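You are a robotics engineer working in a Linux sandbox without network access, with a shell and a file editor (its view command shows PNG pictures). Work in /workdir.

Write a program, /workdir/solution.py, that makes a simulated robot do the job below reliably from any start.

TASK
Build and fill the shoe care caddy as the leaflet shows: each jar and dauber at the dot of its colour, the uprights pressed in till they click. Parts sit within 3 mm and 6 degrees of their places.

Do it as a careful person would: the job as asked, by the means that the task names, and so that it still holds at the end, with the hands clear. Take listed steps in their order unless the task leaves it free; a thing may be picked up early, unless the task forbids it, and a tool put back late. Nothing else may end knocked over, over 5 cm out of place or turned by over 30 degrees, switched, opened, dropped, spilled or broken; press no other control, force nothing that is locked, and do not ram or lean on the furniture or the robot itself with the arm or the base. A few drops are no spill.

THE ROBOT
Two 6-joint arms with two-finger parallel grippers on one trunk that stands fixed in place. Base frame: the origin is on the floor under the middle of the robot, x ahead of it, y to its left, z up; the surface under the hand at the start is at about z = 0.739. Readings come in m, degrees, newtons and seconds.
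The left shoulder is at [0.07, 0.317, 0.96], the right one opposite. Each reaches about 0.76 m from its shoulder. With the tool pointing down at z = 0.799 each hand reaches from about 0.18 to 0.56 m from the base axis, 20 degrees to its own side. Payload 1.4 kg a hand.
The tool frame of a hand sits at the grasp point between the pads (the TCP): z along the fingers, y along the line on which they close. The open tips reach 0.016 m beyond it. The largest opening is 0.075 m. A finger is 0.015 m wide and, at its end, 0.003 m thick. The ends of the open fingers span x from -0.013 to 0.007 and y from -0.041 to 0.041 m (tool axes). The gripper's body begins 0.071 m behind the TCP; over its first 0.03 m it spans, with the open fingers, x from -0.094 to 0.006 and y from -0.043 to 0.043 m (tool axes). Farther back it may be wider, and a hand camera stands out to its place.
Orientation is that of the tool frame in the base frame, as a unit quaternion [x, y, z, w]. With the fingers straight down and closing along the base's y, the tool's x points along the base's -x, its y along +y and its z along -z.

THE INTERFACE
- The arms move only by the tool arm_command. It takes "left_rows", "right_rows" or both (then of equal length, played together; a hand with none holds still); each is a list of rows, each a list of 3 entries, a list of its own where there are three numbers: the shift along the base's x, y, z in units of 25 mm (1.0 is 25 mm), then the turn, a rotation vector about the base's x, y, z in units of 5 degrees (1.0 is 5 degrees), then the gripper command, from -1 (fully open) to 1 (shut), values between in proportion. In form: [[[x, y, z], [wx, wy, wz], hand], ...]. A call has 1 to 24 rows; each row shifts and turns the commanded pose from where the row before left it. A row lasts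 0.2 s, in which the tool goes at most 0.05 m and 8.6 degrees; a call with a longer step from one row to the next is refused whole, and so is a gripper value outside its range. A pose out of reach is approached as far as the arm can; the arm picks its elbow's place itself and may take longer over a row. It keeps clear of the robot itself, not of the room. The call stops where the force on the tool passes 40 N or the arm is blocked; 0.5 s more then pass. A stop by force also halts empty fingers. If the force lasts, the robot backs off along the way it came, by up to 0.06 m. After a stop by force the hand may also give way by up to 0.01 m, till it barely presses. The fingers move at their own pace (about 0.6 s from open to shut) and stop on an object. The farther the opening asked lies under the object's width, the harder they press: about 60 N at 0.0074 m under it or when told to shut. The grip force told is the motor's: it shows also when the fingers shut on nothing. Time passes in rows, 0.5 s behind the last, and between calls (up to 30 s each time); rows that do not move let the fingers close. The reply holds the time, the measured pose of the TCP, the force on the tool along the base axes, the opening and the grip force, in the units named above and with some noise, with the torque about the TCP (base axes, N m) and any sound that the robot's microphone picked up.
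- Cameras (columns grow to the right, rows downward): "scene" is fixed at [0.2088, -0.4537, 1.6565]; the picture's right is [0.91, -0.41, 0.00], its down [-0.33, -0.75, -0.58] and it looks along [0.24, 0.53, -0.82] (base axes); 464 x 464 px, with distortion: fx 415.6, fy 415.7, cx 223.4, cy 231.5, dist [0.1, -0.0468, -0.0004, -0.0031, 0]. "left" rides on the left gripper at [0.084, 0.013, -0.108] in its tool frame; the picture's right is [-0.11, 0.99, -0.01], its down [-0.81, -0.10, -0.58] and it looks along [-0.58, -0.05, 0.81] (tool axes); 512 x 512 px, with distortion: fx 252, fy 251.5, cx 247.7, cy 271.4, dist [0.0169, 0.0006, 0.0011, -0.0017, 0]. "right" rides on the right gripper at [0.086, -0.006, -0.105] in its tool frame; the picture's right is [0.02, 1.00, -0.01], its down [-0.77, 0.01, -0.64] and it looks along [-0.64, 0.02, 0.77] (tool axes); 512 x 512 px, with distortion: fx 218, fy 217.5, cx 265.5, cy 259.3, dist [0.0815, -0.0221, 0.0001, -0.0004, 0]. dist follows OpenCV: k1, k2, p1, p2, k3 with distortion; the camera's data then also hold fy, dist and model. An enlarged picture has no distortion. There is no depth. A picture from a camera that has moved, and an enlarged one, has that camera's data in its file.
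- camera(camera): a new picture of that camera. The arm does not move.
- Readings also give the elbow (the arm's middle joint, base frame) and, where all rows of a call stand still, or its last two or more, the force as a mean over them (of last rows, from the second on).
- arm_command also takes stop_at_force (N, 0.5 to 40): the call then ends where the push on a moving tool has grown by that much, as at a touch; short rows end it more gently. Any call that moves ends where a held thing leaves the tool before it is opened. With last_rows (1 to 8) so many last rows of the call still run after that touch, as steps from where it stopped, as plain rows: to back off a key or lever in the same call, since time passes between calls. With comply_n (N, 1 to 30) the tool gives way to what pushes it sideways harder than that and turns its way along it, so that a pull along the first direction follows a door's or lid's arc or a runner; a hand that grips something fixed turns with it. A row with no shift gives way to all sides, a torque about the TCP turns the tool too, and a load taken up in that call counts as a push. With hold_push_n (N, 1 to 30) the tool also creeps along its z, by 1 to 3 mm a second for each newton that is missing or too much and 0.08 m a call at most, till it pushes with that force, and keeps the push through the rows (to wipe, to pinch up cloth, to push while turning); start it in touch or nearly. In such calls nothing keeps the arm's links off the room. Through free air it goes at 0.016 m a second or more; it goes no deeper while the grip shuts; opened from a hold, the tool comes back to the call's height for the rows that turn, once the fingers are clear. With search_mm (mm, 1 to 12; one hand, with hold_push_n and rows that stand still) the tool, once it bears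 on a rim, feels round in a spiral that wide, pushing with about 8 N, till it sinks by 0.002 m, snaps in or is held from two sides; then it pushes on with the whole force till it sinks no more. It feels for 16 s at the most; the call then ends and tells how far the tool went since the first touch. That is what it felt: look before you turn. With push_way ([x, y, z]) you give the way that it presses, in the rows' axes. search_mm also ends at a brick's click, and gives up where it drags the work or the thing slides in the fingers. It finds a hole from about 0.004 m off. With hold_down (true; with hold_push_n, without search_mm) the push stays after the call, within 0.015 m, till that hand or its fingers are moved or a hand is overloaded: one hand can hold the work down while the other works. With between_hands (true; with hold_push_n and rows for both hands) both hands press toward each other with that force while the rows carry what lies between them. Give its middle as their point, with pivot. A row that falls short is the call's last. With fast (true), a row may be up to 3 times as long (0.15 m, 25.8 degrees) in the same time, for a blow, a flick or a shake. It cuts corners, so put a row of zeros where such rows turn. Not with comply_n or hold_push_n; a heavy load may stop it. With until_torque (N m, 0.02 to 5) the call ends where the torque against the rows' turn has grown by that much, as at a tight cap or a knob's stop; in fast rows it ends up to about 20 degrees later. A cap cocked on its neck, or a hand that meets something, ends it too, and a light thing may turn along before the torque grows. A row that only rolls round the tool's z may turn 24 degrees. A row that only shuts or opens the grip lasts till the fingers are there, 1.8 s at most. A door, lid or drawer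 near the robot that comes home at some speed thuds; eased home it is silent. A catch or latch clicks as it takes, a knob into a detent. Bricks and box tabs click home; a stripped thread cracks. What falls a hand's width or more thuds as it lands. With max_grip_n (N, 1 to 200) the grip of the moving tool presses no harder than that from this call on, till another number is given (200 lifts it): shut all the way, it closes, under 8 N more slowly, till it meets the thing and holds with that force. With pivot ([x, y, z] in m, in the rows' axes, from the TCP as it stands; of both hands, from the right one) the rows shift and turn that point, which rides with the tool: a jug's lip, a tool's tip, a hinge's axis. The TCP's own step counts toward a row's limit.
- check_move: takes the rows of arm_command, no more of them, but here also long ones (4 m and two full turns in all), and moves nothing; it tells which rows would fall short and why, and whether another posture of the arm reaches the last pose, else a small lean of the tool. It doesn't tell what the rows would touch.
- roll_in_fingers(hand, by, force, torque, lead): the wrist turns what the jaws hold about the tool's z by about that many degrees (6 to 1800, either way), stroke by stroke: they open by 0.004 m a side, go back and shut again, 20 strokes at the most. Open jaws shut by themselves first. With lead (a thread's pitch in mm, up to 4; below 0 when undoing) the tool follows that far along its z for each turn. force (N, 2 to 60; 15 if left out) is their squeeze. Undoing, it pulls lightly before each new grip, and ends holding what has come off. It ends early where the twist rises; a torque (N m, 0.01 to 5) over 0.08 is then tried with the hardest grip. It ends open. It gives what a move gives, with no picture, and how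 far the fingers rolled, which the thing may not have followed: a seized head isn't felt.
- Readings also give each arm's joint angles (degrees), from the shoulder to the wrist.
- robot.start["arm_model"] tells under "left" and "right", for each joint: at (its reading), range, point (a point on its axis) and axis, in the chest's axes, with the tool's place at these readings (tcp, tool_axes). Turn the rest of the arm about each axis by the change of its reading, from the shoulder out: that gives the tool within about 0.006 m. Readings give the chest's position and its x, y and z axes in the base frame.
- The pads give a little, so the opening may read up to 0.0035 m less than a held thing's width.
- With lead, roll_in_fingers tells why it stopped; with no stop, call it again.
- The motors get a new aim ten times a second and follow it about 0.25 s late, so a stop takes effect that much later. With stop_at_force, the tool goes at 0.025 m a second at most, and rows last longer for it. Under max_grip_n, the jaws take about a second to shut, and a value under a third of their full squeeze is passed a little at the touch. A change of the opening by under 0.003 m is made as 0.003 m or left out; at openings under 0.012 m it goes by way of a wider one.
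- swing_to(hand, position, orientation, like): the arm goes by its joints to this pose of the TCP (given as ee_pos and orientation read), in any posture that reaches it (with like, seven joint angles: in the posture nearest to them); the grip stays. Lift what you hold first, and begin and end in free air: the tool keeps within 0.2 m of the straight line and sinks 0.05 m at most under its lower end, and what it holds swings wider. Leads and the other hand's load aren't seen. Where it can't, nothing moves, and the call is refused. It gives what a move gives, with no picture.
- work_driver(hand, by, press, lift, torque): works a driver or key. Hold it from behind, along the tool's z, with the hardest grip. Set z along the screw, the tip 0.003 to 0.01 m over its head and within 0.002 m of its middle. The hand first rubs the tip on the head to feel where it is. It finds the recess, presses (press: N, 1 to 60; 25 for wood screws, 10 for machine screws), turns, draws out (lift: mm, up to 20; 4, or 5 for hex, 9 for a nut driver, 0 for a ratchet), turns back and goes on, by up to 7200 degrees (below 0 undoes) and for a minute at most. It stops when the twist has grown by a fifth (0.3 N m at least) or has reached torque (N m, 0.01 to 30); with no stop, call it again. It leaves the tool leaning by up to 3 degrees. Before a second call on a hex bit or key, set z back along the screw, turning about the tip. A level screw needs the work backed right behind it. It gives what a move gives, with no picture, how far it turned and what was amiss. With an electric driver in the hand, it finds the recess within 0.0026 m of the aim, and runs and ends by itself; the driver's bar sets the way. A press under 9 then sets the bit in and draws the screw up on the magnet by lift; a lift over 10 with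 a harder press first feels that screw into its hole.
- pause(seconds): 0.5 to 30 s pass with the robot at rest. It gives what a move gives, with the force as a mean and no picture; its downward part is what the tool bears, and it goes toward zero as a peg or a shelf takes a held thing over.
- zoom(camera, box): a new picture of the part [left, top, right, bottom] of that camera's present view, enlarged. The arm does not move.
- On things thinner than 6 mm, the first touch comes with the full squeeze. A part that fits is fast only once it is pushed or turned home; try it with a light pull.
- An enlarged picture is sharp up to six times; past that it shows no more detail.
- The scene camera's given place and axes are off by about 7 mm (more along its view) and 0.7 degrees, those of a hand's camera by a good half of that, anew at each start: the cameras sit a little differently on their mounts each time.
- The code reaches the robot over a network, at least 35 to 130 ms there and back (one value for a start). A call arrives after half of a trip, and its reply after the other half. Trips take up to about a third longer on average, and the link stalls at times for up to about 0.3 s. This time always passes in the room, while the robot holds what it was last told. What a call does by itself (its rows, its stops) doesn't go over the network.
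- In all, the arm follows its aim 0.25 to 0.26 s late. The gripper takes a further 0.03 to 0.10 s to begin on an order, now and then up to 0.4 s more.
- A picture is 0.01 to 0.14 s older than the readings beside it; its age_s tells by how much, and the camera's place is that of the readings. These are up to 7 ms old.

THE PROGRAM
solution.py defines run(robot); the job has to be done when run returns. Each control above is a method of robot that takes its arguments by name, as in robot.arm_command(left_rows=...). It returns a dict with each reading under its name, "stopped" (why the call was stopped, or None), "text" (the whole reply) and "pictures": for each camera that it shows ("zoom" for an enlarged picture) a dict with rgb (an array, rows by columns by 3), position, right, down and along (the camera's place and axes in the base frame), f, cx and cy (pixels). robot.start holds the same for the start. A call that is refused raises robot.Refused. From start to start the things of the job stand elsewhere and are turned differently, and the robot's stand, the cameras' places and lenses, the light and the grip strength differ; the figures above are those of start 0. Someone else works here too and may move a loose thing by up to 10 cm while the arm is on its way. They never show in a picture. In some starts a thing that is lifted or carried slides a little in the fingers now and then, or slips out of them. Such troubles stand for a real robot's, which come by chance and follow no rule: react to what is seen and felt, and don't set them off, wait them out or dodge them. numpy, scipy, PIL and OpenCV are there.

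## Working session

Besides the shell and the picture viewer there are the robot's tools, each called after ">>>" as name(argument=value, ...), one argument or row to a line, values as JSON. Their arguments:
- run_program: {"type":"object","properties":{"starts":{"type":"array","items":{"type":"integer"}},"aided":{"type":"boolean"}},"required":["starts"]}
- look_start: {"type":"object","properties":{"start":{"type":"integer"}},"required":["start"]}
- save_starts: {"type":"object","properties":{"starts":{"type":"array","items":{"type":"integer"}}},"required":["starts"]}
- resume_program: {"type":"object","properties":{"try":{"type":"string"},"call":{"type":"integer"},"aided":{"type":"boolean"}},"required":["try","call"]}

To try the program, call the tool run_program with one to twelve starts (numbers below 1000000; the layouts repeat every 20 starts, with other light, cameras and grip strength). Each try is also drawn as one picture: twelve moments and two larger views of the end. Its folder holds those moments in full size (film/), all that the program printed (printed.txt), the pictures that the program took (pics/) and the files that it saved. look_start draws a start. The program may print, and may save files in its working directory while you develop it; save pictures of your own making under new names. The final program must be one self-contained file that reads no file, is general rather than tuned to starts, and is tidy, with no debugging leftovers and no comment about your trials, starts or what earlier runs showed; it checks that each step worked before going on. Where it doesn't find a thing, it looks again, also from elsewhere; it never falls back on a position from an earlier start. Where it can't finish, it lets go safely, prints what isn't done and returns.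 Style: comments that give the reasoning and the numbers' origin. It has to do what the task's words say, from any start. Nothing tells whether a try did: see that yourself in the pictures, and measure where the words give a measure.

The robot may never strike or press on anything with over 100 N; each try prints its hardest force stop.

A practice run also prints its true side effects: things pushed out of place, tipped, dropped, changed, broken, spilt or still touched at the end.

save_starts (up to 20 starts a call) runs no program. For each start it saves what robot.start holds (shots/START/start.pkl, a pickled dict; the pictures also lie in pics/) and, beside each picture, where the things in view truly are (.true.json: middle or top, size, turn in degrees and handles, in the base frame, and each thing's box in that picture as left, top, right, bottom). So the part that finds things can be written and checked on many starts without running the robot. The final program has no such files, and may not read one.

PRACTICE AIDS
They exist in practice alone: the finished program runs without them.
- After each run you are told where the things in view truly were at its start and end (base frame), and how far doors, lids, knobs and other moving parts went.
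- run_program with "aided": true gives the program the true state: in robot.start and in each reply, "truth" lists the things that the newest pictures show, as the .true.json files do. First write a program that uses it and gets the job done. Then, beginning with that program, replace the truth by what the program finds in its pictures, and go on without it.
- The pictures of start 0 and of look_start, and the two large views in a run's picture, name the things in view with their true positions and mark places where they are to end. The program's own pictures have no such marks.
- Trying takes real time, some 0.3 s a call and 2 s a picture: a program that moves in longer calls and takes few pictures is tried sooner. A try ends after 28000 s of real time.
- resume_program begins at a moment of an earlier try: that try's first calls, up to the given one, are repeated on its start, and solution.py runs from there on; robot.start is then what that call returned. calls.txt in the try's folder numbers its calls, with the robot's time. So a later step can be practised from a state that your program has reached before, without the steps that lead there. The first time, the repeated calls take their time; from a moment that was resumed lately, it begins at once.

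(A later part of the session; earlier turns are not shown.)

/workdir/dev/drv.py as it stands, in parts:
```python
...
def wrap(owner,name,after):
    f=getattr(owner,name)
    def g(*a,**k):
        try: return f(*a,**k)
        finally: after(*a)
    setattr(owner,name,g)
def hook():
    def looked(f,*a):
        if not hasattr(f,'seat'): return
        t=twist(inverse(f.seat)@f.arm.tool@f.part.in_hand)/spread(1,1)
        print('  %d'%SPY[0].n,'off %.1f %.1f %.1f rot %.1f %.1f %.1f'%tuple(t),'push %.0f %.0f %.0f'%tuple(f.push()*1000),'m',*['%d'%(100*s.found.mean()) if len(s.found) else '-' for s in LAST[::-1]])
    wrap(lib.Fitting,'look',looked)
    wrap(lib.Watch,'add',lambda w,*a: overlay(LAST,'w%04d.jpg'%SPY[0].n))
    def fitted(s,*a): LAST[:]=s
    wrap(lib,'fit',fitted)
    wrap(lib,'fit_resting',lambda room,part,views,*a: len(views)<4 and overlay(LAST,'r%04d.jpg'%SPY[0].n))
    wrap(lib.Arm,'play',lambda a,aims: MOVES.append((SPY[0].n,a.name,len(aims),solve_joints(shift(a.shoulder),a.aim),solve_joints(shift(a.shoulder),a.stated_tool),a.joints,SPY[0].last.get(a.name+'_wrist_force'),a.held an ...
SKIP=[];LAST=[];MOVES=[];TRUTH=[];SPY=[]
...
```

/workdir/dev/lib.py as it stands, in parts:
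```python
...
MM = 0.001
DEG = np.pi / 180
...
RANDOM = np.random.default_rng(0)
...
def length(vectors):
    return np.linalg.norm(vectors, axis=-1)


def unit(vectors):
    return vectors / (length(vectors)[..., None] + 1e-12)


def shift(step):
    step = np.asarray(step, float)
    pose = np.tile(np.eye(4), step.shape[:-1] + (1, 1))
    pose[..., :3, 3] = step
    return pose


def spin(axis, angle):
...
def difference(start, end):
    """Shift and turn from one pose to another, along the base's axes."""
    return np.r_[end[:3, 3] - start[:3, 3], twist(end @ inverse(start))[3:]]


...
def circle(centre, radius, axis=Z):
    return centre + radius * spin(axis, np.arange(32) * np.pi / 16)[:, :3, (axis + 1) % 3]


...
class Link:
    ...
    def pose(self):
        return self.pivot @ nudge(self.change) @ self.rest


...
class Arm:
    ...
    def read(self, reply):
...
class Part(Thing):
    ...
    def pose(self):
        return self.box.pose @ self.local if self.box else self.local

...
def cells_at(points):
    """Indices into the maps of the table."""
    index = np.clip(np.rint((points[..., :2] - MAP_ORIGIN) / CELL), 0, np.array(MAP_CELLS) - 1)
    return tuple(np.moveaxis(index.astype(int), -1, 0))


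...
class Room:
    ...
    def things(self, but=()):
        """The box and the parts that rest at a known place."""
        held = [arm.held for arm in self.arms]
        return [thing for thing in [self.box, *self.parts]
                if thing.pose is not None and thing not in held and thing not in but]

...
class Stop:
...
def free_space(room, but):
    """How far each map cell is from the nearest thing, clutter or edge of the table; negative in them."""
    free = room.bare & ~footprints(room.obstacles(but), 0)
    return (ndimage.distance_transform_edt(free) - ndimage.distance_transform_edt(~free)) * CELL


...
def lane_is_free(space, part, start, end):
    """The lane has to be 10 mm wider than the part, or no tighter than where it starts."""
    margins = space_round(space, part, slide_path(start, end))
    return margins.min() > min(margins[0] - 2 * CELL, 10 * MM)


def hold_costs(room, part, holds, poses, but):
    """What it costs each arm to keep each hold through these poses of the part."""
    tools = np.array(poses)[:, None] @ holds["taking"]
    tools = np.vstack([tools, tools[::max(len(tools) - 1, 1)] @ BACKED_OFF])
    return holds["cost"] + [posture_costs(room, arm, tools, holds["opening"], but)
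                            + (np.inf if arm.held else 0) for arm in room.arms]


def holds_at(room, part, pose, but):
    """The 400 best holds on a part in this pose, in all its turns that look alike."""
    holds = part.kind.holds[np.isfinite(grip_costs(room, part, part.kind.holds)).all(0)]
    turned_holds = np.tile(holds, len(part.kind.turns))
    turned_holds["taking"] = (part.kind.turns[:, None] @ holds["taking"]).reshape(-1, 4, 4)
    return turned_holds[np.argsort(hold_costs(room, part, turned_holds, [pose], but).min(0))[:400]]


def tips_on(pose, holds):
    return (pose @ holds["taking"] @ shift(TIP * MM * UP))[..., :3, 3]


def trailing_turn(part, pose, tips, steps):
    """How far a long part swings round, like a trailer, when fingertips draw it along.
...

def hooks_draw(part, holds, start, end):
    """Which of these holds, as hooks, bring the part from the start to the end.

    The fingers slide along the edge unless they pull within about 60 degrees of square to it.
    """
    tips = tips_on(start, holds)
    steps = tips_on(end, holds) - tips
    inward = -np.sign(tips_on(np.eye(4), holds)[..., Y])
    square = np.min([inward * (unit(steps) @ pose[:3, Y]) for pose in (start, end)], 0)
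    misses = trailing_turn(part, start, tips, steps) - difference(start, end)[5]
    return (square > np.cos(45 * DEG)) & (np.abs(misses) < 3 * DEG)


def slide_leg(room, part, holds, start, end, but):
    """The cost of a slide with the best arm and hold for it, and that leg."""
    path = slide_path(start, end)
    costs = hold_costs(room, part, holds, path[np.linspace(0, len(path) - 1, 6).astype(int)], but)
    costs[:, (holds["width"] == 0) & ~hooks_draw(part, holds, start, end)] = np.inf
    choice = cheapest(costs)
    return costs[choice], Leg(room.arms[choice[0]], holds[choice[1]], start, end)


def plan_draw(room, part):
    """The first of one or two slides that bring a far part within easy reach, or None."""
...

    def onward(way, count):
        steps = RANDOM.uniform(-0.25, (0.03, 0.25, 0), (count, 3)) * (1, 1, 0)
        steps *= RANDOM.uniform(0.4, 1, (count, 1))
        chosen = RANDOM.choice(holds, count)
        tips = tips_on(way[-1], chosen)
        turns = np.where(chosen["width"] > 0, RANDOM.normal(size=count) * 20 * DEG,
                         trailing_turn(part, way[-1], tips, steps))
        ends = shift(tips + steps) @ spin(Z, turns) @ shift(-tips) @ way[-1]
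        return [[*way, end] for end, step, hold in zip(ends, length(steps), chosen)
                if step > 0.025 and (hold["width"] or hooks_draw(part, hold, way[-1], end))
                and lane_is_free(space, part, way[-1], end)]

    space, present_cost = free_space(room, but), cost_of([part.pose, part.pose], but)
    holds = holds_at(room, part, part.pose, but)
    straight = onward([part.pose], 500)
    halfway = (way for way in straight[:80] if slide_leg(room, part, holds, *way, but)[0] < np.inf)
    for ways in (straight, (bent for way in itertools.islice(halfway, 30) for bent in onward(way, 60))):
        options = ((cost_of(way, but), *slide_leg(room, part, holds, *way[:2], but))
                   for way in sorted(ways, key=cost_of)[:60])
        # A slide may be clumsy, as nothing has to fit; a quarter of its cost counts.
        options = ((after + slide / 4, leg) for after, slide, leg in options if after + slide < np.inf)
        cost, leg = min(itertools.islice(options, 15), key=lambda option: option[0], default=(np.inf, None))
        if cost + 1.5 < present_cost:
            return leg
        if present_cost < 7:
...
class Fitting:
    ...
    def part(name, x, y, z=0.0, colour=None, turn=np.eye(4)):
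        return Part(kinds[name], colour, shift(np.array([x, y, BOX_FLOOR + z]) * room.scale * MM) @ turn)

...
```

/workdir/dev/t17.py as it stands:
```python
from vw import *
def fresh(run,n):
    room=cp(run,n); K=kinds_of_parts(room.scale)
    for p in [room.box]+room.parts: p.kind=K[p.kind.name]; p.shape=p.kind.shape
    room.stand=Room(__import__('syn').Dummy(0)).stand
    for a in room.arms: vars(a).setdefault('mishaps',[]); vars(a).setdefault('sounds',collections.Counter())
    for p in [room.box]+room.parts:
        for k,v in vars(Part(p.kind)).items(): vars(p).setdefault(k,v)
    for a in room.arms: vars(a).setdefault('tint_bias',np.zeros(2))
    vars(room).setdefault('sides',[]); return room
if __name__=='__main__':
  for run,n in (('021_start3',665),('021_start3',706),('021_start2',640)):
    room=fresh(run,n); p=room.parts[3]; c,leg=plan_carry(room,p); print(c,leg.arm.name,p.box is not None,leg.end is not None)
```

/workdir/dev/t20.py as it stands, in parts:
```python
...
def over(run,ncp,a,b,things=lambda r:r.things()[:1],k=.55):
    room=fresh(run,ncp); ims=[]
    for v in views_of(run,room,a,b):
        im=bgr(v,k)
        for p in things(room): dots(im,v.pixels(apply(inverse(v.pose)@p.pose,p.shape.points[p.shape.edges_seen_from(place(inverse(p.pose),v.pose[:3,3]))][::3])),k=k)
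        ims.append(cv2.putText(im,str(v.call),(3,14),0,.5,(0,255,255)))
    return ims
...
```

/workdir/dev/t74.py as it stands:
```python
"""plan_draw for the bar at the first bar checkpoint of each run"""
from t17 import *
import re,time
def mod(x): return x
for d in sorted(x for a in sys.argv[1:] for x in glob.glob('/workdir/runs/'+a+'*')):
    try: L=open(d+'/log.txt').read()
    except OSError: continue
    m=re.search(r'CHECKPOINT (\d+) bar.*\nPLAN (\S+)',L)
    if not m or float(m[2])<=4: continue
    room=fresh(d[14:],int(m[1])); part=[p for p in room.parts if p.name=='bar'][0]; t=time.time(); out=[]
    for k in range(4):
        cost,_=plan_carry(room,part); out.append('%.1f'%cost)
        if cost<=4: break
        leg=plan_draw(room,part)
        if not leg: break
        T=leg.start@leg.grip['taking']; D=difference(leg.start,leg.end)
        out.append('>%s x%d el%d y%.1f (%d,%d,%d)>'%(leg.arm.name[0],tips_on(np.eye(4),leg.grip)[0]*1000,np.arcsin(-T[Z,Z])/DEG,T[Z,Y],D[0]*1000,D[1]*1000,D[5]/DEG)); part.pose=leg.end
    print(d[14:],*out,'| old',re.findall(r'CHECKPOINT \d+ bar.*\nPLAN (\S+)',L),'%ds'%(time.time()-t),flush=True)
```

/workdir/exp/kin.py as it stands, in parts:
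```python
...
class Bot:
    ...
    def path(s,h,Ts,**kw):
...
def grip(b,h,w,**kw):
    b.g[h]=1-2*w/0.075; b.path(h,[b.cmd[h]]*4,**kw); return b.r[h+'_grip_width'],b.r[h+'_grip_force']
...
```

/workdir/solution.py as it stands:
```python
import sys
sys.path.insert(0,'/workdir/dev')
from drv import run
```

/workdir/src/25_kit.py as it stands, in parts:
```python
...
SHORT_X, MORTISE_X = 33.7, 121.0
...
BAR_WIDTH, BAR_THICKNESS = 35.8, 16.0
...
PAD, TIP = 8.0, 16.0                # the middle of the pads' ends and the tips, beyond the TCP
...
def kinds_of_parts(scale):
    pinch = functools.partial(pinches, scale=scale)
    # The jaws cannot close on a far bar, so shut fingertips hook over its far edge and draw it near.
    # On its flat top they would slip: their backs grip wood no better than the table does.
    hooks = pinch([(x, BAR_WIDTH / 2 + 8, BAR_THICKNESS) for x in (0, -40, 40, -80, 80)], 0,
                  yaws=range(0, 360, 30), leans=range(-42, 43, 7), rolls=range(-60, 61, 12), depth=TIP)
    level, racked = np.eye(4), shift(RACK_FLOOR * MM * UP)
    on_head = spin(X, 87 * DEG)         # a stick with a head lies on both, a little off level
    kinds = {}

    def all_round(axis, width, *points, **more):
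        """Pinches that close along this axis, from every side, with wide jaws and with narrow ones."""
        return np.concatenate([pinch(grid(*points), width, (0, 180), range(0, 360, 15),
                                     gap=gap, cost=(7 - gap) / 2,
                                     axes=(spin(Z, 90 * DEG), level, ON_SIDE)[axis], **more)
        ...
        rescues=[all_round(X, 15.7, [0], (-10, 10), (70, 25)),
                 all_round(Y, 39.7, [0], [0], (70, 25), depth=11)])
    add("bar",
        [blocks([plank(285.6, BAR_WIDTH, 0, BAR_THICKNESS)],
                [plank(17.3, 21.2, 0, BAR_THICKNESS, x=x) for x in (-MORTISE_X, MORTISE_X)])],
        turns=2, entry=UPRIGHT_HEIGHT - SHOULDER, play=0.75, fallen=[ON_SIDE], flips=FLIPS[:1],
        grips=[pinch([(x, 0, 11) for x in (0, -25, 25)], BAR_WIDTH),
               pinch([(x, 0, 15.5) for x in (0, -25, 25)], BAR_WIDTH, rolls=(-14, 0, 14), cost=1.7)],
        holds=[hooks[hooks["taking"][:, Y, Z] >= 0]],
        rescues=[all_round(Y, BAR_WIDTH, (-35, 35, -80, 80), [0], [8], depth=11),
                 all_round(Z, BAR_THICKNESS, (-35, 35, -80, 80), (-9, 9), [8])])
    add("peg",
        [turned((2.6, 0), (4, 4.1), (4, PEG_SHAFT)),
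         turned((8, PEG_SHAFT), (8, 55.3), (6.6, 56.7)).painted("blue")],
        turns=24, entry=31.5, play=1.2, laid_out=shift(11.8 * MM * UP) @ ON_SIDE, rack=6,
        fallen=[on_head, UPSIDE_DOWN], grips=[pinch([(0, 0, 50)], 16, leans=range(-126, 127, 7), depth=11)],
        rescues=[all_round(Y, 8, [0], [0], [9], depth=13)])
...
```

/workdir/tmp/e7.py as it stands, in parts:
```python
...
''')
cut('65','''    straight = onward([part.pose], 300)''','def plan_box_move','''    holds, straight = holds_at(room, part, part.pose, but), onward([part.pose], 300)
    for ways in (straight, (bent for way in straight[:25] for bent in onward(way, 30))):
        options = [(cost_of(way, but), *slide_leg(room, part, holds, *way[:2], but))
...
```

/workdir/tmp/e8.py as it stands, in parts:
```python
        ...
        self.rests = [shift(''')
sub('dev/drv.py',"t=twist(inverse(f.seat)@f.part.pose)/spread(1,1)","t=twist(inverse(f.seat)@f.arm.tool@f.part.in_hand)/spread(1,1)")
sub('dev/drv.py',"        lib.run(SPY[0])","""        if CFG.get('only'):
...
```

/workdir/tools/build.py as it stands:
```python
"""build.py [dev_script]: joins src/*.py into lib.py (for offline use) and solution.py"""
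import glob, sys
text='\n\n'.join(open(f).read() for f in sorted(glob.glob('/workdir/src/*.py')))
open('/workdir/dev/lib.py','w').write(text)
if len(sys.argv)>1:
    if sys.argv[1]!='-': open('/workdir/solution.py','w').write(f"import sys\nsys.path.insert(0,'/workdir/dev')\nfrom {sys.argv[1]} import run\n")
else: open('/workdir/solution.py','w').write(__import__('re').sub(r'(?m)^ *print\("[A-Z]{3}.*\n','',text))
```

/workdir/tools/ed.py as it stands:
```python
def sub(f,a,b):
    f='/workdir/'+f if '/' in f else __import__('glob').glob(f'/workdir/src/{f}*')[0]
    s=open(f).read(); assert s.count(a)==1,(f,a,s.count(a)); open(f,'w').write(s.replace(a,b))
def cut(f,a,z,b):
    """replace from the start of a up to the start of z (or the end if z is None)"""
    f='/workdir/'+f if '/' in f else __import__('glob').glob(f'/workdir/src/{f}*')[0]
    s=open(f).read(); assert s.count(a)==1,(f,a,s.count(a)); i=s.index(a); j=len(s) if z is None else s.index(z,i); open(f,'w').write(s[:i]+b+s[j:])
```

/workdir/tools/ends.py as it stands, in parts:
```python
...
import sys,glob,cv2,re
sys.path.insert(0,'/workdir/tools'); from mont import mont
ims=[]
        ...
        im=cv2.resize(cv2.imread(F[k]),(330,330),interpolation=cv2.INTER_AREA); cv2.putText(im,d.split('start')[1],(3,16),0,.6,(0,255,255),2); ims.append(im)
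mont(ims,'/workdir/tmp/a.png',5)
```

```bash
cd /workdir && sed -n 130,334p src/40_arm.py
```

```text
    def mishap(self, text):
        """The trouble to raise. Later plans shun this posture, so that the next try differs."""
        self.mishaps.append(self.joints)
        return Trouble(text)

    def shunned(self, joints):
        """How many mishaps there were in each posture, or near it."""
        apart = length(joints[..., None, :] - np.reshape(self.mishaps, (-1, 6)))
        return np.exp(-(apart / (25 * DEG)) ** 2).sum(-1)

    def mirrored(self, degrees):
        """Joints for this arm from angles that are written for the right one."""
        return np.asarray(degrees) * (-self.side, 1, 1, 1, -self.side, -self.side) * DEG

    @property
    def foot(self):
        return shift(self.shoulder) @ nudge(self.calibration[FOOT])

    def joint_error(self, joints):
        error = np.zeros(joints.shape) + self.calibration[OFFSETS]
        error[..., 1:5] += self.calibration[GIVE] * weight_torques(joints)
        return error

    def frames(self, joints):
        return joint_frames(self.foot, joints + self.joint_error(joints))

    def stated(self, joints):
        """The tool's pose as the robot states it in this posture."""
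        return joint_frames(shift(self.shoulder), joints)[-1]

    def joints_for(self, tool):
        true = solve_joints(self.foot, tool)
        return true - self.joint_error(true - self.calibration[OFFSETS])

    def room(self, joints):
        """Room to the joints' ends, which bound both what is commanded and where a joint truly is."""
        return np.minimum(joint_room(joints), joint_room(joints + self.joint_error(joints)))

    def correction(self, joints):
        """What turns a pose as the robot states it into the true one, in this posture."""
        return self.frames(joints)[-1] @ inverse(self.stated(joints))

    def true_camera(self, joints, stated):
        return self.correction(joints) @ stated @ nudge(self.calibration[BRACKET])

    @property
    def tool(self):
        return self.correction(self.joints) @ self.stated_tool

    @property
    def lead(self):
        """How far the command is ahead of the reading. The joints are springs, so it tells the push."""
        return difference(self.stated_tool, self.aim)

    def pressing(self, joints, force, moment=None):
        """The pose to command so that the tool bears on something; without a moment, with its tips."""
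        *frames, tool = joint_frames(shift(self.shoulder), joints)
        if moment is None:
            moment = np.cross(TIP * MM * tool[:3, Z], force)
        torques = [(np.cross((tool - frame)[:3, 3], force) + moment) @ frame[:3, axis]
                   for frame, axis in zip(frames, JOINT_AXES)]
        return self.stated(joints + torques / JOINT_STIFFNESS)

    def give_way(self, text):
        """Takes the push off the arm, and raises the trouble."""
        self.send(self.rows_to([self.stated_tool])[:24])
        raise self.mishap(text)

    @property
    def mount(self):
        return self.stated_mount @ nudge(self.calibration[BRACKET])

    def hand_balls(self, width):
        """Fingers, body and camera in the tool's frame, for one opening or for several."""
        camera = np.r_[place(self.mount, -12 * MM * UP), 15 * MM]
        balls = np.vstack([FINGER_BALLS, FINGER_BALLS * (1, -1, 1, 1), HAND_BALLS, camera])
        apart = np.zeros(balls.shape)
        apart[:FINGER_COUNT, Y] = np.sign(balls[:FINGER_COUNT, Y]) / 2
        return balls + np.multiply.outer(width, apart)

    def balls(self, joints, width):
        """Balls that fill the hand, then the upper arm, the forearm and the wrist."""
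        frames = self.frames(joints)
        return np.concatenate([carry_balls(frames[-1], self.hand_balls(width))]
                              + [carry_balls(frames[joint], balls)
                                 for joint, balls in LINK_BALLS.items()], -2)

    def load_balls(self, joints):
        return carry_balls(self.frames(joints)[-1] @ self.held.in_hand, self.held.kind.balls)

    def present_balls(self):
        """Balls that fill the arm where it is, with what it holds."""
        balls = self.balls(self.joints, self.width)
        return np.vstack([balls, self.load_balls(self.joints)]) if self.held else balls

    def rows_to(self, aims):
        """The rows that lead through these stated poses, as far as the joints go."""
        rows = []
        for aim in self.stated(np.clip(solve_joints(shift(self.shoulder), np.array(aims)),
                                       JOINT_LOW, JOINT_HIGH)):
            change = difference(self.aim, aim)
            # A little under the interface's limits for a row, 50 mm and 8.6 degrees.
            count = int(max(length(change[:3]) / 0.045, length(change[3:]) / (8 * DEG))) + 1
            rows += [[(change[:3] / count / 0.025).tolist(), (change[3:] / count / (5 * DEG)).tolist(),
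                      float(np.clip(1 - 2 * self.opening / WIDEST, -1, 1))]] * count
            self.aim = aim
        return rows

    def call(self, control, **arguments):
        try:
            reply = control(**arguments)
        except self.robot.Refused as refusal:
            self.aim = self.stated_tool
            raise self.mishap(f"the robot refused a call: {refusal}") from None
        self.catches.listen(reply)
        return reply

    def send(self, rows):
        """Returns why the robot dropped the rest of the rows, if it did."""
        reply = self.call(self.robot.arm_command, **{f"{self.name}_rows": rows})
        self.read(reply)
        self.other.read(reply)
        return reply["stopped"] or ("out of reach" in reply["text"] and "out of reach")

    def play(self, aims):
        rows = self.rows_to(aims)
        for first in range(0, len(rows), 24):
            if why := self.send(rows[first:first + 24]):
                # The command now stands somewhere short of the aim. A force beyond the joints'
                # friction tells where; else it is about where the arm is.
                pull = -self.wrench * (length(self.wrench[0]) > 15)
                self.aim = self.pressing(self.joints, *pull)
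                self.give_way(f"the {self.name} arm was stopped: {why}")

    def sweep(self, postures):
        """Goes through these postures along straight lines in joint space."""
        steps = joint_steps([self.joints, *postures], (3 if self.held else 5) * DEG)
        # Half a step at each end eases the soft joints into and out of the move.
        steps = np.vstack([steps[:2].mean(0), steps[1:-1], steps[-2:].mean(0), steps[-1]])
        self.play(self.stated(steps))
        # In free air the reading ends within 8 mm of the command. If it does not, the robot has
        # trimmed a command at the end of its reach, which it does without a word.
        if self.apart(self.stated_tool, self.aim) > 11 * MM:
            self.aim = self.stated_tool

    def glide(self, tool, step=8 * MM, share=1.0, rows=1):
        """Goes straight to a pose, or a share of the way, by at most a step in each row.

        The command keeps the lead that it has over the reading. That makes up for sag and friction,
        so each repeat comes closer.
        """
        change = share * difference(self.stated_tool, self.stated(self.joints_for(tool)))
        rows = max(int(max(length(change[:3]) / step, length(change[3:]) / (4 * DEG))) + 1, rows)
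        self.play([advance(self.aim, change * (row + 1) / rows) for row in range(rows)])

    @staticmethod
    def apart(tool, other):
        """How far two tool poses are apart; a turn counts as it does 50 mm from its axis."""
        return length(difference(tool, other) * (1, 1, 1, 0.05, 0.05, 0.05))

    def correct(self, tool):
        """The joints stick and then slip, so a small correction overshoots unless it is slow and short."""
        self.glide(tool, share=1.0 if self.apart(self.tool, tool) > 5 * MM else 0.6, rows=3)

    def settle(self, tool, tolerance=0.8 * MM):
        """Gets to a pose through free air: within the tolerance, or twice that if it keeps hunting."""
        free_lead = self.lead
        for allowed in np.linspace(1, 2, 9) * tolerance:
            if self.apart(self.tool, tool) < allowed:
                break
            self.correct(tool)
            # When the joints reverse, friction alone may change the lead by 20 mm, or read as 7 N.
            if length((self.lead - free_lead)[:3]) > 20 * MM and length(self.wrench[0]) > 9:
                self.give_way(f"something holds the {self.name} hand back")

    def set_jaws(self, opening):
        self.opening = min(opening, WIDEST)
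        self.play([self.aim])

    def zoom(self, middle, half):
        half = int(np.clip(half, self.picture_size / 12, self.picture_size / 2))
        column, row = np.clip(middle, half, self.picture_size - half).astype(int).tolist()
        reply = self.call(self.robot.zoom, camera=self.name,
                          box=[column - half, row - half, column + half, row + half])
        return View(reply["pictures"]["zoom"], self)

    def look_at(self, points, margin):
        """A picture just wide enough for these points and a margin (m) round them."""
        local = apply(inverse(self.tool @ self.mount), points)
        depth = np.maximum(local[:, 2:], 0.03)
        pixels = np.vstack([(local[:, :2] + side * margin) / depth for side in (-1, 1)])
        pixels = np.clip(pixels * self.focal + self.centre, 0, self.picture_size)
        return self.zoom((pixels.min(0) + pixels.max(0)) / 2, np.ptp(pixels, axis=0).max() / 2)

    def look_round(self):
        """The two upper corners of the camera's view, enlarged; the gripper fills the rest."""
        return [self.zoom((column, 0), 0.29 * self.picture_size) for column in (0, self.picture_size)]


def joint_steps(postures, step):
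    """The postures with more in between, so that no joint turns by more than a step."""
    legs = [np.linspace(start, end, int(np.abs(end - start).max() / step) + 2)[1:]
            for start, end in zip(postures, postures[1:])]
    return np.vstack([postures[0], *legs])
```

```bash
cd /workdir && cat > tmp/e.py <<'E'
import sys; sys.path.insert(0,'tools')
from ed import *
sub('65',"unless they pull within about 60 degrees of square to it.","unless they pull within about 55 degrees of square to it.")
sub('65',"np.cos(45 * DEG)) & (np.abs(misses)","np.cos(55 * DEG)) & (np.abs(misses)")
cut('65',"    def onward(way, count):","    space, present_cost",'''    def onward(way, wanted):
        # Most steps at random are blocked, or too slanted for a hook.
        count = 8 * wanted
        steps = RANDOM.uniform(-0.25, (0.03, 0.25, 0), (count, 3)) * (1, 1, 0)
        steps *= RANDOM.uniform(0.4, 1, (count, 1))
        chosen = RANDOM.choice(holds, count)
        tips = tips_on(way[-1], chosen)
        turns = np.where(chosen["width"] > 0, RANDOM.normal(size=count) * 20 * DEG,
                         trailing_turn(part, way[-1], tips, steps))
        ends = shift(tips + steps) @ spin(Z, turns) @ shift(-tips) @ way[-1]
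        ways = ([*way, end] for end, step, hold in zip(ends, length(steps), chosen)
                if step > 0.025 and (hold["width"] or hooks_draw(part, hold, way[-1], end))
                and lane_is_free(space, part, way[-1], end))
        return list(itertools.islice(ways, wanted))

''')
sub('65',"onward([part.pose], 500)","onward([part.pose], 300)")
sub('65',"onward(way, 60)","onward(way, 30)")
E
python tmp/e.py && python tools/build.py - && cd dev && (timeout 550 python t74.py 041 042 > ../tmp/o1 2>&1 & timeout 550 python t74.py 043 044 040 036 > ../tmp/o2 2>&1; wait); cat ../tmp/o1 ../tmp/o2
```

```text
041_start63 4.6 | old ['4.6'] 10s
041_start64 inf >l x0 el38 y0.7 (-50,-36,-11)> 8.5 | old ['inf', 'inf', 'inf', 'inf', '9.6', '11.6', '9.1', '6.8', '2.4', '0.7'] 18s
041_start68 4.4 >l x0 el66 y-0.4 (-76,-2,-5)> 1.6 | old ['4.4', '1.9'] 8s
041_start70 4.9 >l x0 el59 y0.2 (-38,-10,-1)> 2.2 | old ['4.9', '2.3'] 10s
041_start71 inf >l x0 el47 y0.0 (-80,-26,-12)> 3.8 | old ['inf', '9.1', '3.1'] 6s
041_start73 inf >l x0 el53 y-0.6 (-172,-42,-5)> 2.1 | old ['inf', '2.9'] 6s
041_start74 8.3 >r x0 el53 y-0.4 (-100,-38,-20)> 1.8 | old ['8.3', '3.0'] 9s
042_start66 inf >l x0 el53 y0.6 (-46,45,9)> 5.2 | old ['inf', 'inf', 'inf', '4.2'] 8s
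042_start80 inf >l x42 el64 y0.4 (-51,17,26)> 2.2 | old ['inf', '4.4', '2.8'] 6s
042_start82 4.5 >r x-41 el64 y-0.4 (-66,-16,-34)> 1.7 | old ['4.5', '1.7'] 11s
040_start62 4.2 | old ['4.2', 'inf', 'inf', 'inf'] 7s
040_start65 4.2 | old ['4.2', 'inf', 'inf', 'inf'] 9s
043_start69 4.4 | old ['4.4'] 10s
043_start76 inf >l x41 el53 y-0.6 (-6,13,10)> 7.8 | old ['inf', '5.8', '2.3'] 4s
043_start81 4.7 >l x0 el65 y-0.4 (-72,-32,-15)> 1.8 | old ['4.7', '2.6'] 6s
044_start83 4.6 | old ['4.6'] 12s
044_start84 inf >l x0 el38 y0.7 (-59,-40,-13)> 7.7 | old ['inf', 'inf', '4.2'] 15s
044_start86 inf >l x0 el53 y0.6 (-57,48,9)> 5.2 | old ['inf', '5.7'] 8s
044_start88 4.4 >l x0 el65 y-0.4 (-79,2,-3)> 1.5 | old ['4.4', '1.6'] 9s
044_start89 4.4 | old ['4.4'] 10s
044_start90 5.4 >l x0 el64 y0.4 (-37,-18,-4)> 2.3 | old ['5.4', '2.3'] 10s
044_start91 inf >l x0 el48 y-0.6 (-73,-35,-15)> 3.8 | old ['inf', '2.1'] 7s
044_start93 inf >l x-37 el41 y-0.7 (-146,38,-68)> 1.9 | old ['inf', '3.4'] 6s
044_start94 8.7 >r x0 el53 y-0.4 (-120,-36,-21)> 1.6 | old ['8.7', '1.8'] 9s
```

```bash
cd /workdir && cat dev/t8.py; cat > dev/t75.py <<'E'
"""top view of the bar's situation"""
from t17 import *
import re
sys.path.insert(0,'/workdir/tools'); from mont import mont
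ims=[]
for run in sys.argv[1:]:
    L=open('/workdir/runs/%s/log.txt'%run).read()
    ns=re.findall(r'CHECKPOINT (\d+) bar',L)
    room=fresh(run,int(ns[0])); part=[p for p in room.parts if p.name=='bar'][0]
    S=700
    def px(p): p=np.asarray(p); return np.stack([(0.55-p[...,1])*S,(0.85-p[...,0])*S],-1).astype(np.int32)
    ys,xs=np.mgrid[:int(.75*S),:int(1.1*S)]
    pts=np.stack([.85-ys/S,.55-xs/S,0*xs],-1)
    sp=free_space(room,[part]); v=sp[cells_at(pts)]
    im=np.where(v[...,None]>0,230,120).astype(np.uint8).repeat(3,2).copy()
    for t in room.things(): cv2.polylines(im,[cv2.convexHull(px(t.corners))],True,(0,0,0))
    for n in ns[1:]:
        q=[p for p in cp(run,int(n)).parts if p.name=='bar'][0]
        cv2.polylines(im,[cv2.convexHull(px(q.corners))],True,(0,160,0))
    for k in range(3):
        leg=plan_draw(room,part)
        if not leg: break
        part.pose=leg.end; cv2.polylines(im,[cv2.convexHull(px(part.corners))],True,(255,0,0))
    for a in room.arms: cv2.circle(im,tuple(px(a.shoulder).tolist()),int(.55*S),(0,0,255))
    ims.append(im)
cv2.imwrite('/workdir/tmp/a.png',np.vstack(ims)[...,::-1])
E
cd dev && python t75.py 044_start84 044_start86 043_start76
```

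```text
from syn import *
def real(d):
    room,views,T=load(d); G=gauge(room,T)
    for v in views: v.labels=None
    learn_table_colour(room,views); room.parts=list_parts(room,views); assign(room,T,G); ov=Overview(room,views); find_walls(room,ov); map_clutter(room,ov)
    return room
def plot(room,extra=()):
    im=mapimg(1-room.clutter/.1)
    for th,P,c in [(t,t.pose,(0,0,255)) for t in room.things()]+list(extra):
        r,k=cells_at(apply(P,th.shape.points)); im[r,k]=c
    return im[::-1,::-1].copy()
if __name__=='__main__':
  ims=[]
  for d in RUNS:
    room=real(d); t0=time.time(); print(d[-7:],[p.colour[:2] for p in room.parts if p.colour],end=' ')
    legs=plan_box_move(room); ex=[(room.box,l.end,c) for l,c in zip(legs[::-1],[(0,160,0),(255,150,0)])]+[(room.box,room.box.pose,(0,0,255))]
    if legs: room.box.pose=legs[-1].end
    print('  ',room.box.pose[:2,3],round(heading(room.box.pose)/DEG),'%.0fs'%(time.time()-t0),end=' '); P={p:p.pose for p in room.parts}
    for p in room.parts:
        c,l=plan_carry(room,p); print(p.kind.name[:2]+l.arm.name[0].upper()+'%.1f'%c+'t'*(l.end is not None),end='')
        if c>4 and len(p.kind.holds):
            l=plan_draw(room,p); print('D' if l else 'noD',end='')
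            if l: ex.append((p,l.end,(255,0,255)))
        print(end=' ')
        p.pose=room.box.pose@p.goal; p.done=True
    for p in P: p.pose=P[p]
    print('%.0fs'%(time.time()-t0)); ims.append(plot(room,ex))
  mont(ims,'../tmp/a.png',3,.7)
```

View /workdir/tmp/a.png

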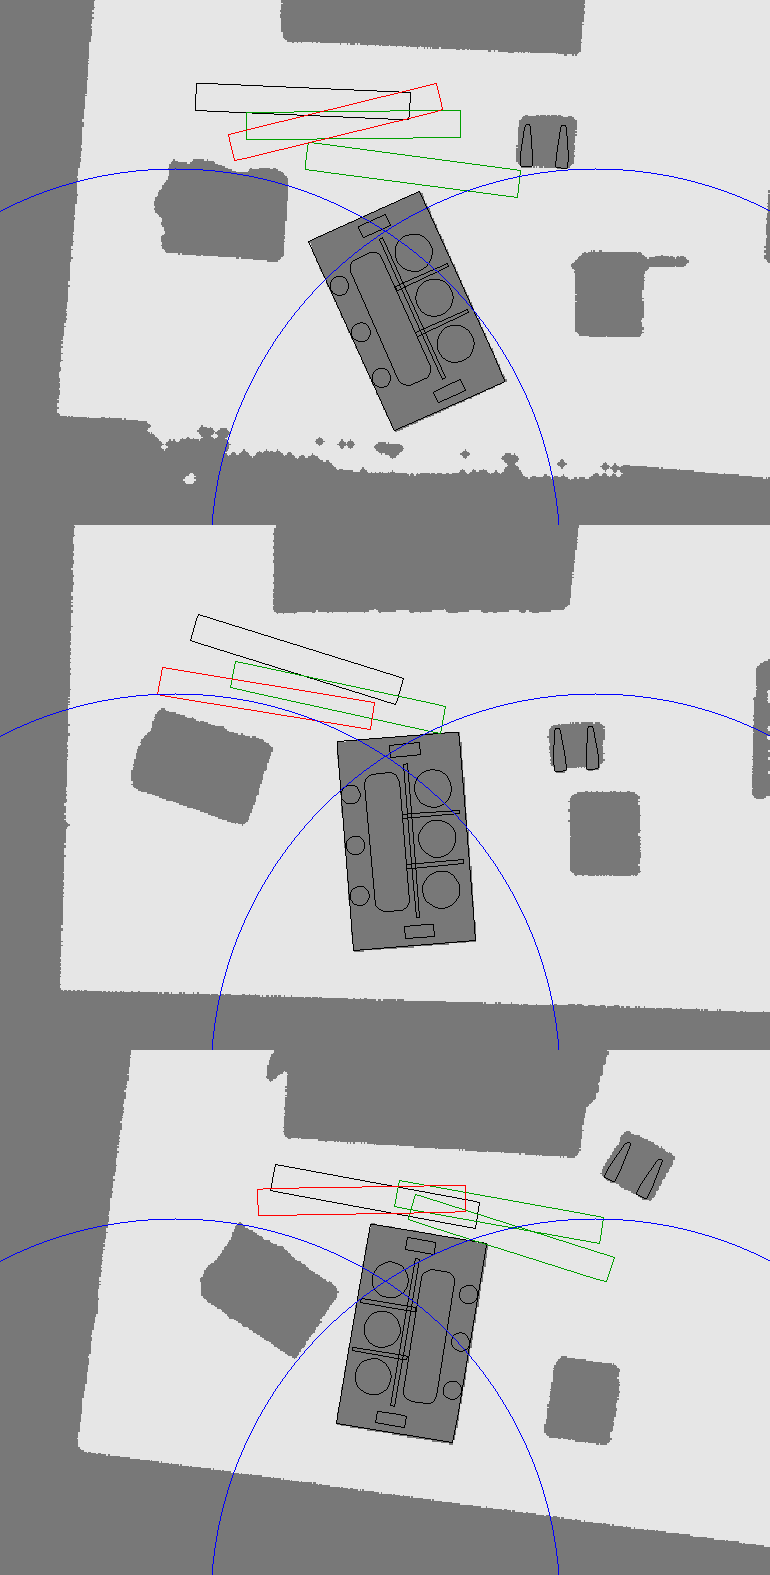

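```bash
cd /workdir && grep -n "MORTISE_X =" src/*.py; grep -n "MORTISE_X," src/25_kit.py | head -2; cat > tmp/e.py <<'E'
import sys; sys.path.insert(0,'tools')
from ed import *
cut('25',"    # The jaws cannot close on a far bar","    level, racked =",'''    # The jaws cannot close on a far bar, so shut fingertips draw it near: hooked over its far edge, or
    # in a mortise. On its flat top they would slip, as they grip wood no better than the table does.
    hook = functools.partial(pinch, width=0, yaws=range(0, 360, 30), leans=range(-42, 43, 7),
                             rolls=range(-60, 61, 12), depth=TIP)
    over_edge = hook([(x, BAR_WIDTH / 2 + 8, BAR_THICKNESS) for x in (0, -40, 40, -80, 80)])
''')
sub('25','holds=[hooks[hooks["taking"][:, Y, Z] >= 0]],','holds=[over_edge[over_edge["taking"][:, Y, Z] >= 0], hook([(MORTISE_X, 0, BAR_THICKNESS)], cost=0.5)],')
cut('65','def hooks_draw(','def slide_leg(','''def hooks_draw(part, holds, start, end):
    """Which of these holds, as hooks, bring the part from the start to the end.

    One over the edge pulls across the part, one in a mortise along it. More than 45 degrees off that
    way, the first would slide along the edge, and the second would tip the part over.
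    """
    tips, own = tips_on(start, holds), tips_on(np.eye(4), holds)
    steps = tips_on(end, holds) - tips
    pull = unit(np.where(np.abs(own[..., [Y]]) > MM, own * (0, -1, 0), own * (1, 0, 0)))
    straight = np.min([(unit(steps) @ pose[:3, :3] * pull).sum(-1) for pose in (start, end)], 0)
    misses = trailing_turn(part, start, tips, steps) - difference(start, end)[5]
    return (straight > np.cos(45 * DEG)) & (np.abs(misses) < 3 * DEG)


''')
E
python tmp/e.py && python tools/build.py - && cd dev && cat > t76.py <<'E'
from t17 import *
import re
for run in sys.argv[1:]:
    L=open('/workdir/runs/%s/log.txt'%run).read()
    ns=re.findall(r'CHECKPOINT (\d+) bar',L)
    room=fresh(run,int(ns[0])); part=[p for p in room.parts if p.name=='bar'][0]
    h=holds_at(room,part,part.pose,[part]); c=hold_costs(room,part,h,[part.pose],[part])
    print(run,len(part.kind.holds),np.isfinite(c).sum(1),collections.Counter(map(tuple,np.rint(tips_on(np.eye(4),h)[np.isfinite(c.min(0)),:2]*1000).astype(int).tolist())))
E
python t76.py 044_start84 044_start86 043_start76 044_start93 044_start91; (timeout 500 python t74.py 041_start64 042_start66 041_start71 041_start73 041_start74 > ../tmp/o1 2>&1 & timeout 500 python t74.py 043_start76 044_start84 044_start86 044_start91 044_start93 > ../tmp/o2 2>&1; wait); cat ../tmp/o1 ../tmp/o2
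```

```text
src/25_kit.py:8:SHORT_X, MORTISE_X = 33.7, 121.0
186:                [plank(17.3, 21.2, 0, BAR_THICKNESS, x=x) for x in (-MORTISE_X, MORTISE_X)])],
044_start84 6051 [366  34] Counter({(129, 0): 102, (43, -28): 75, (86, -28): 67, (0, -28): 62, (-43, -28): 40, (-129, 0): 36, (-86, -28): 18})
044_start86 6051 [397   3] Counter({(130, 0): 139, (0, -28): 134, (43, -28): 69, (-43, -28): 39, (-130, 0): 19})
043_start76 6051 [336  64] Counter({(126, 0): 166, (83, -27): 69, (-126, 0): 61, (42, -27): 61, (0, -27): 38, (-83, -27): 3, (-42, -27): 2})
044_start93 6051 [360  40] Counter({(113, 0): 185, (0, -24): 95, (37, -24): 64, (-113, 0): 46, (-37, -24): 10})
044_start91 6051 [311  99] Counter({(120, 0): 145, (-120, 0): 108, (0, -26): 68, (40, -26): 54, (-40, -26): 25})
041_start64 inf >r x-129 el45 y-0.6 (-128,-247,-31)> 2.0 | old ['inf', 'inf', 'inf', 'inf', '9.6', '11.6', '9.1', '6.8', '2.4', '0.7'] 6s
041_start71 inf >r x-120 el53 y-0.2 (-106,-157,-32)> 2.0 | old ['inf', '9.1', '3.1'] 11s
041_start73 inf >l x-37 el41 y-0.7 (-127,55,-54)> 2.1 | old ['inf', '2.9'] 8s
041_start74 8.3 >r x0 el53 y-0.4 (-100,-27,-16)> 1.8 | old ['8.3', '3.0'] 10s
042_start66 inf >l x0 el53 y0.6 (-49,42,8)> 5.2 | old ['inf', 'inf', 'inf', '4.2'] 16s
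043_start76 inf >l x125 el64 y0.4 (-3,102,12)> 6.0 | old ['inf', '5.8', '2.3'] 33s
044_start84 inf >r x-129 el41 y-0.6 (-73,-154,-26)> 3.9 | old ['inf', 'inf', '4.2'] 7s
044_start86 inf >l x0 el53 y0.6 (-52,42,7)> 5.2 | old ['inf', '5.7'] 16s
044_start91 inf >r x-120 el53 y-0.2 (-105,-162,-31)> 2.0 | old ['inf', '2.1'] 9s
044_start93 inf >l x37 el53 y0.6 (-89,-33,48)> 3.0 | old ['inf', '3.4'] 6s
```

```bash
cd /workdir && cat > tmp/e.py <<'E'
import sys; sys.path.insert(0,'tools')
from ed import *
sub('dev/drv.py',"    wrap(lib.Fitting,'look',looked)\n","""    wrap(lib.Fitting,'look',looked)
    def slid(room,part,leg):
        T=leg.start@leg.grip['taking']; D=difference(leg.start,leg.end)
        if part.name=='bar': print('DRAW %d %s x%d el%d y%.1f (%d,%d,%d)'%(SPY[0].n,leg.arm.name[0],tips_on(np.eye(4),leg.grip)[0]*1000,np.arcsin(-T[Z,Z])/DEG,T[Z,Y],D[0]*1000,D[1]*1000,D[5]/DEG))
    wrap(lib,'slide',slid)
""")
E
python tmp/e.py; echo "dict()" > dev/cfg.txt; python tools/build.py drv
```

```text
(no output)
```

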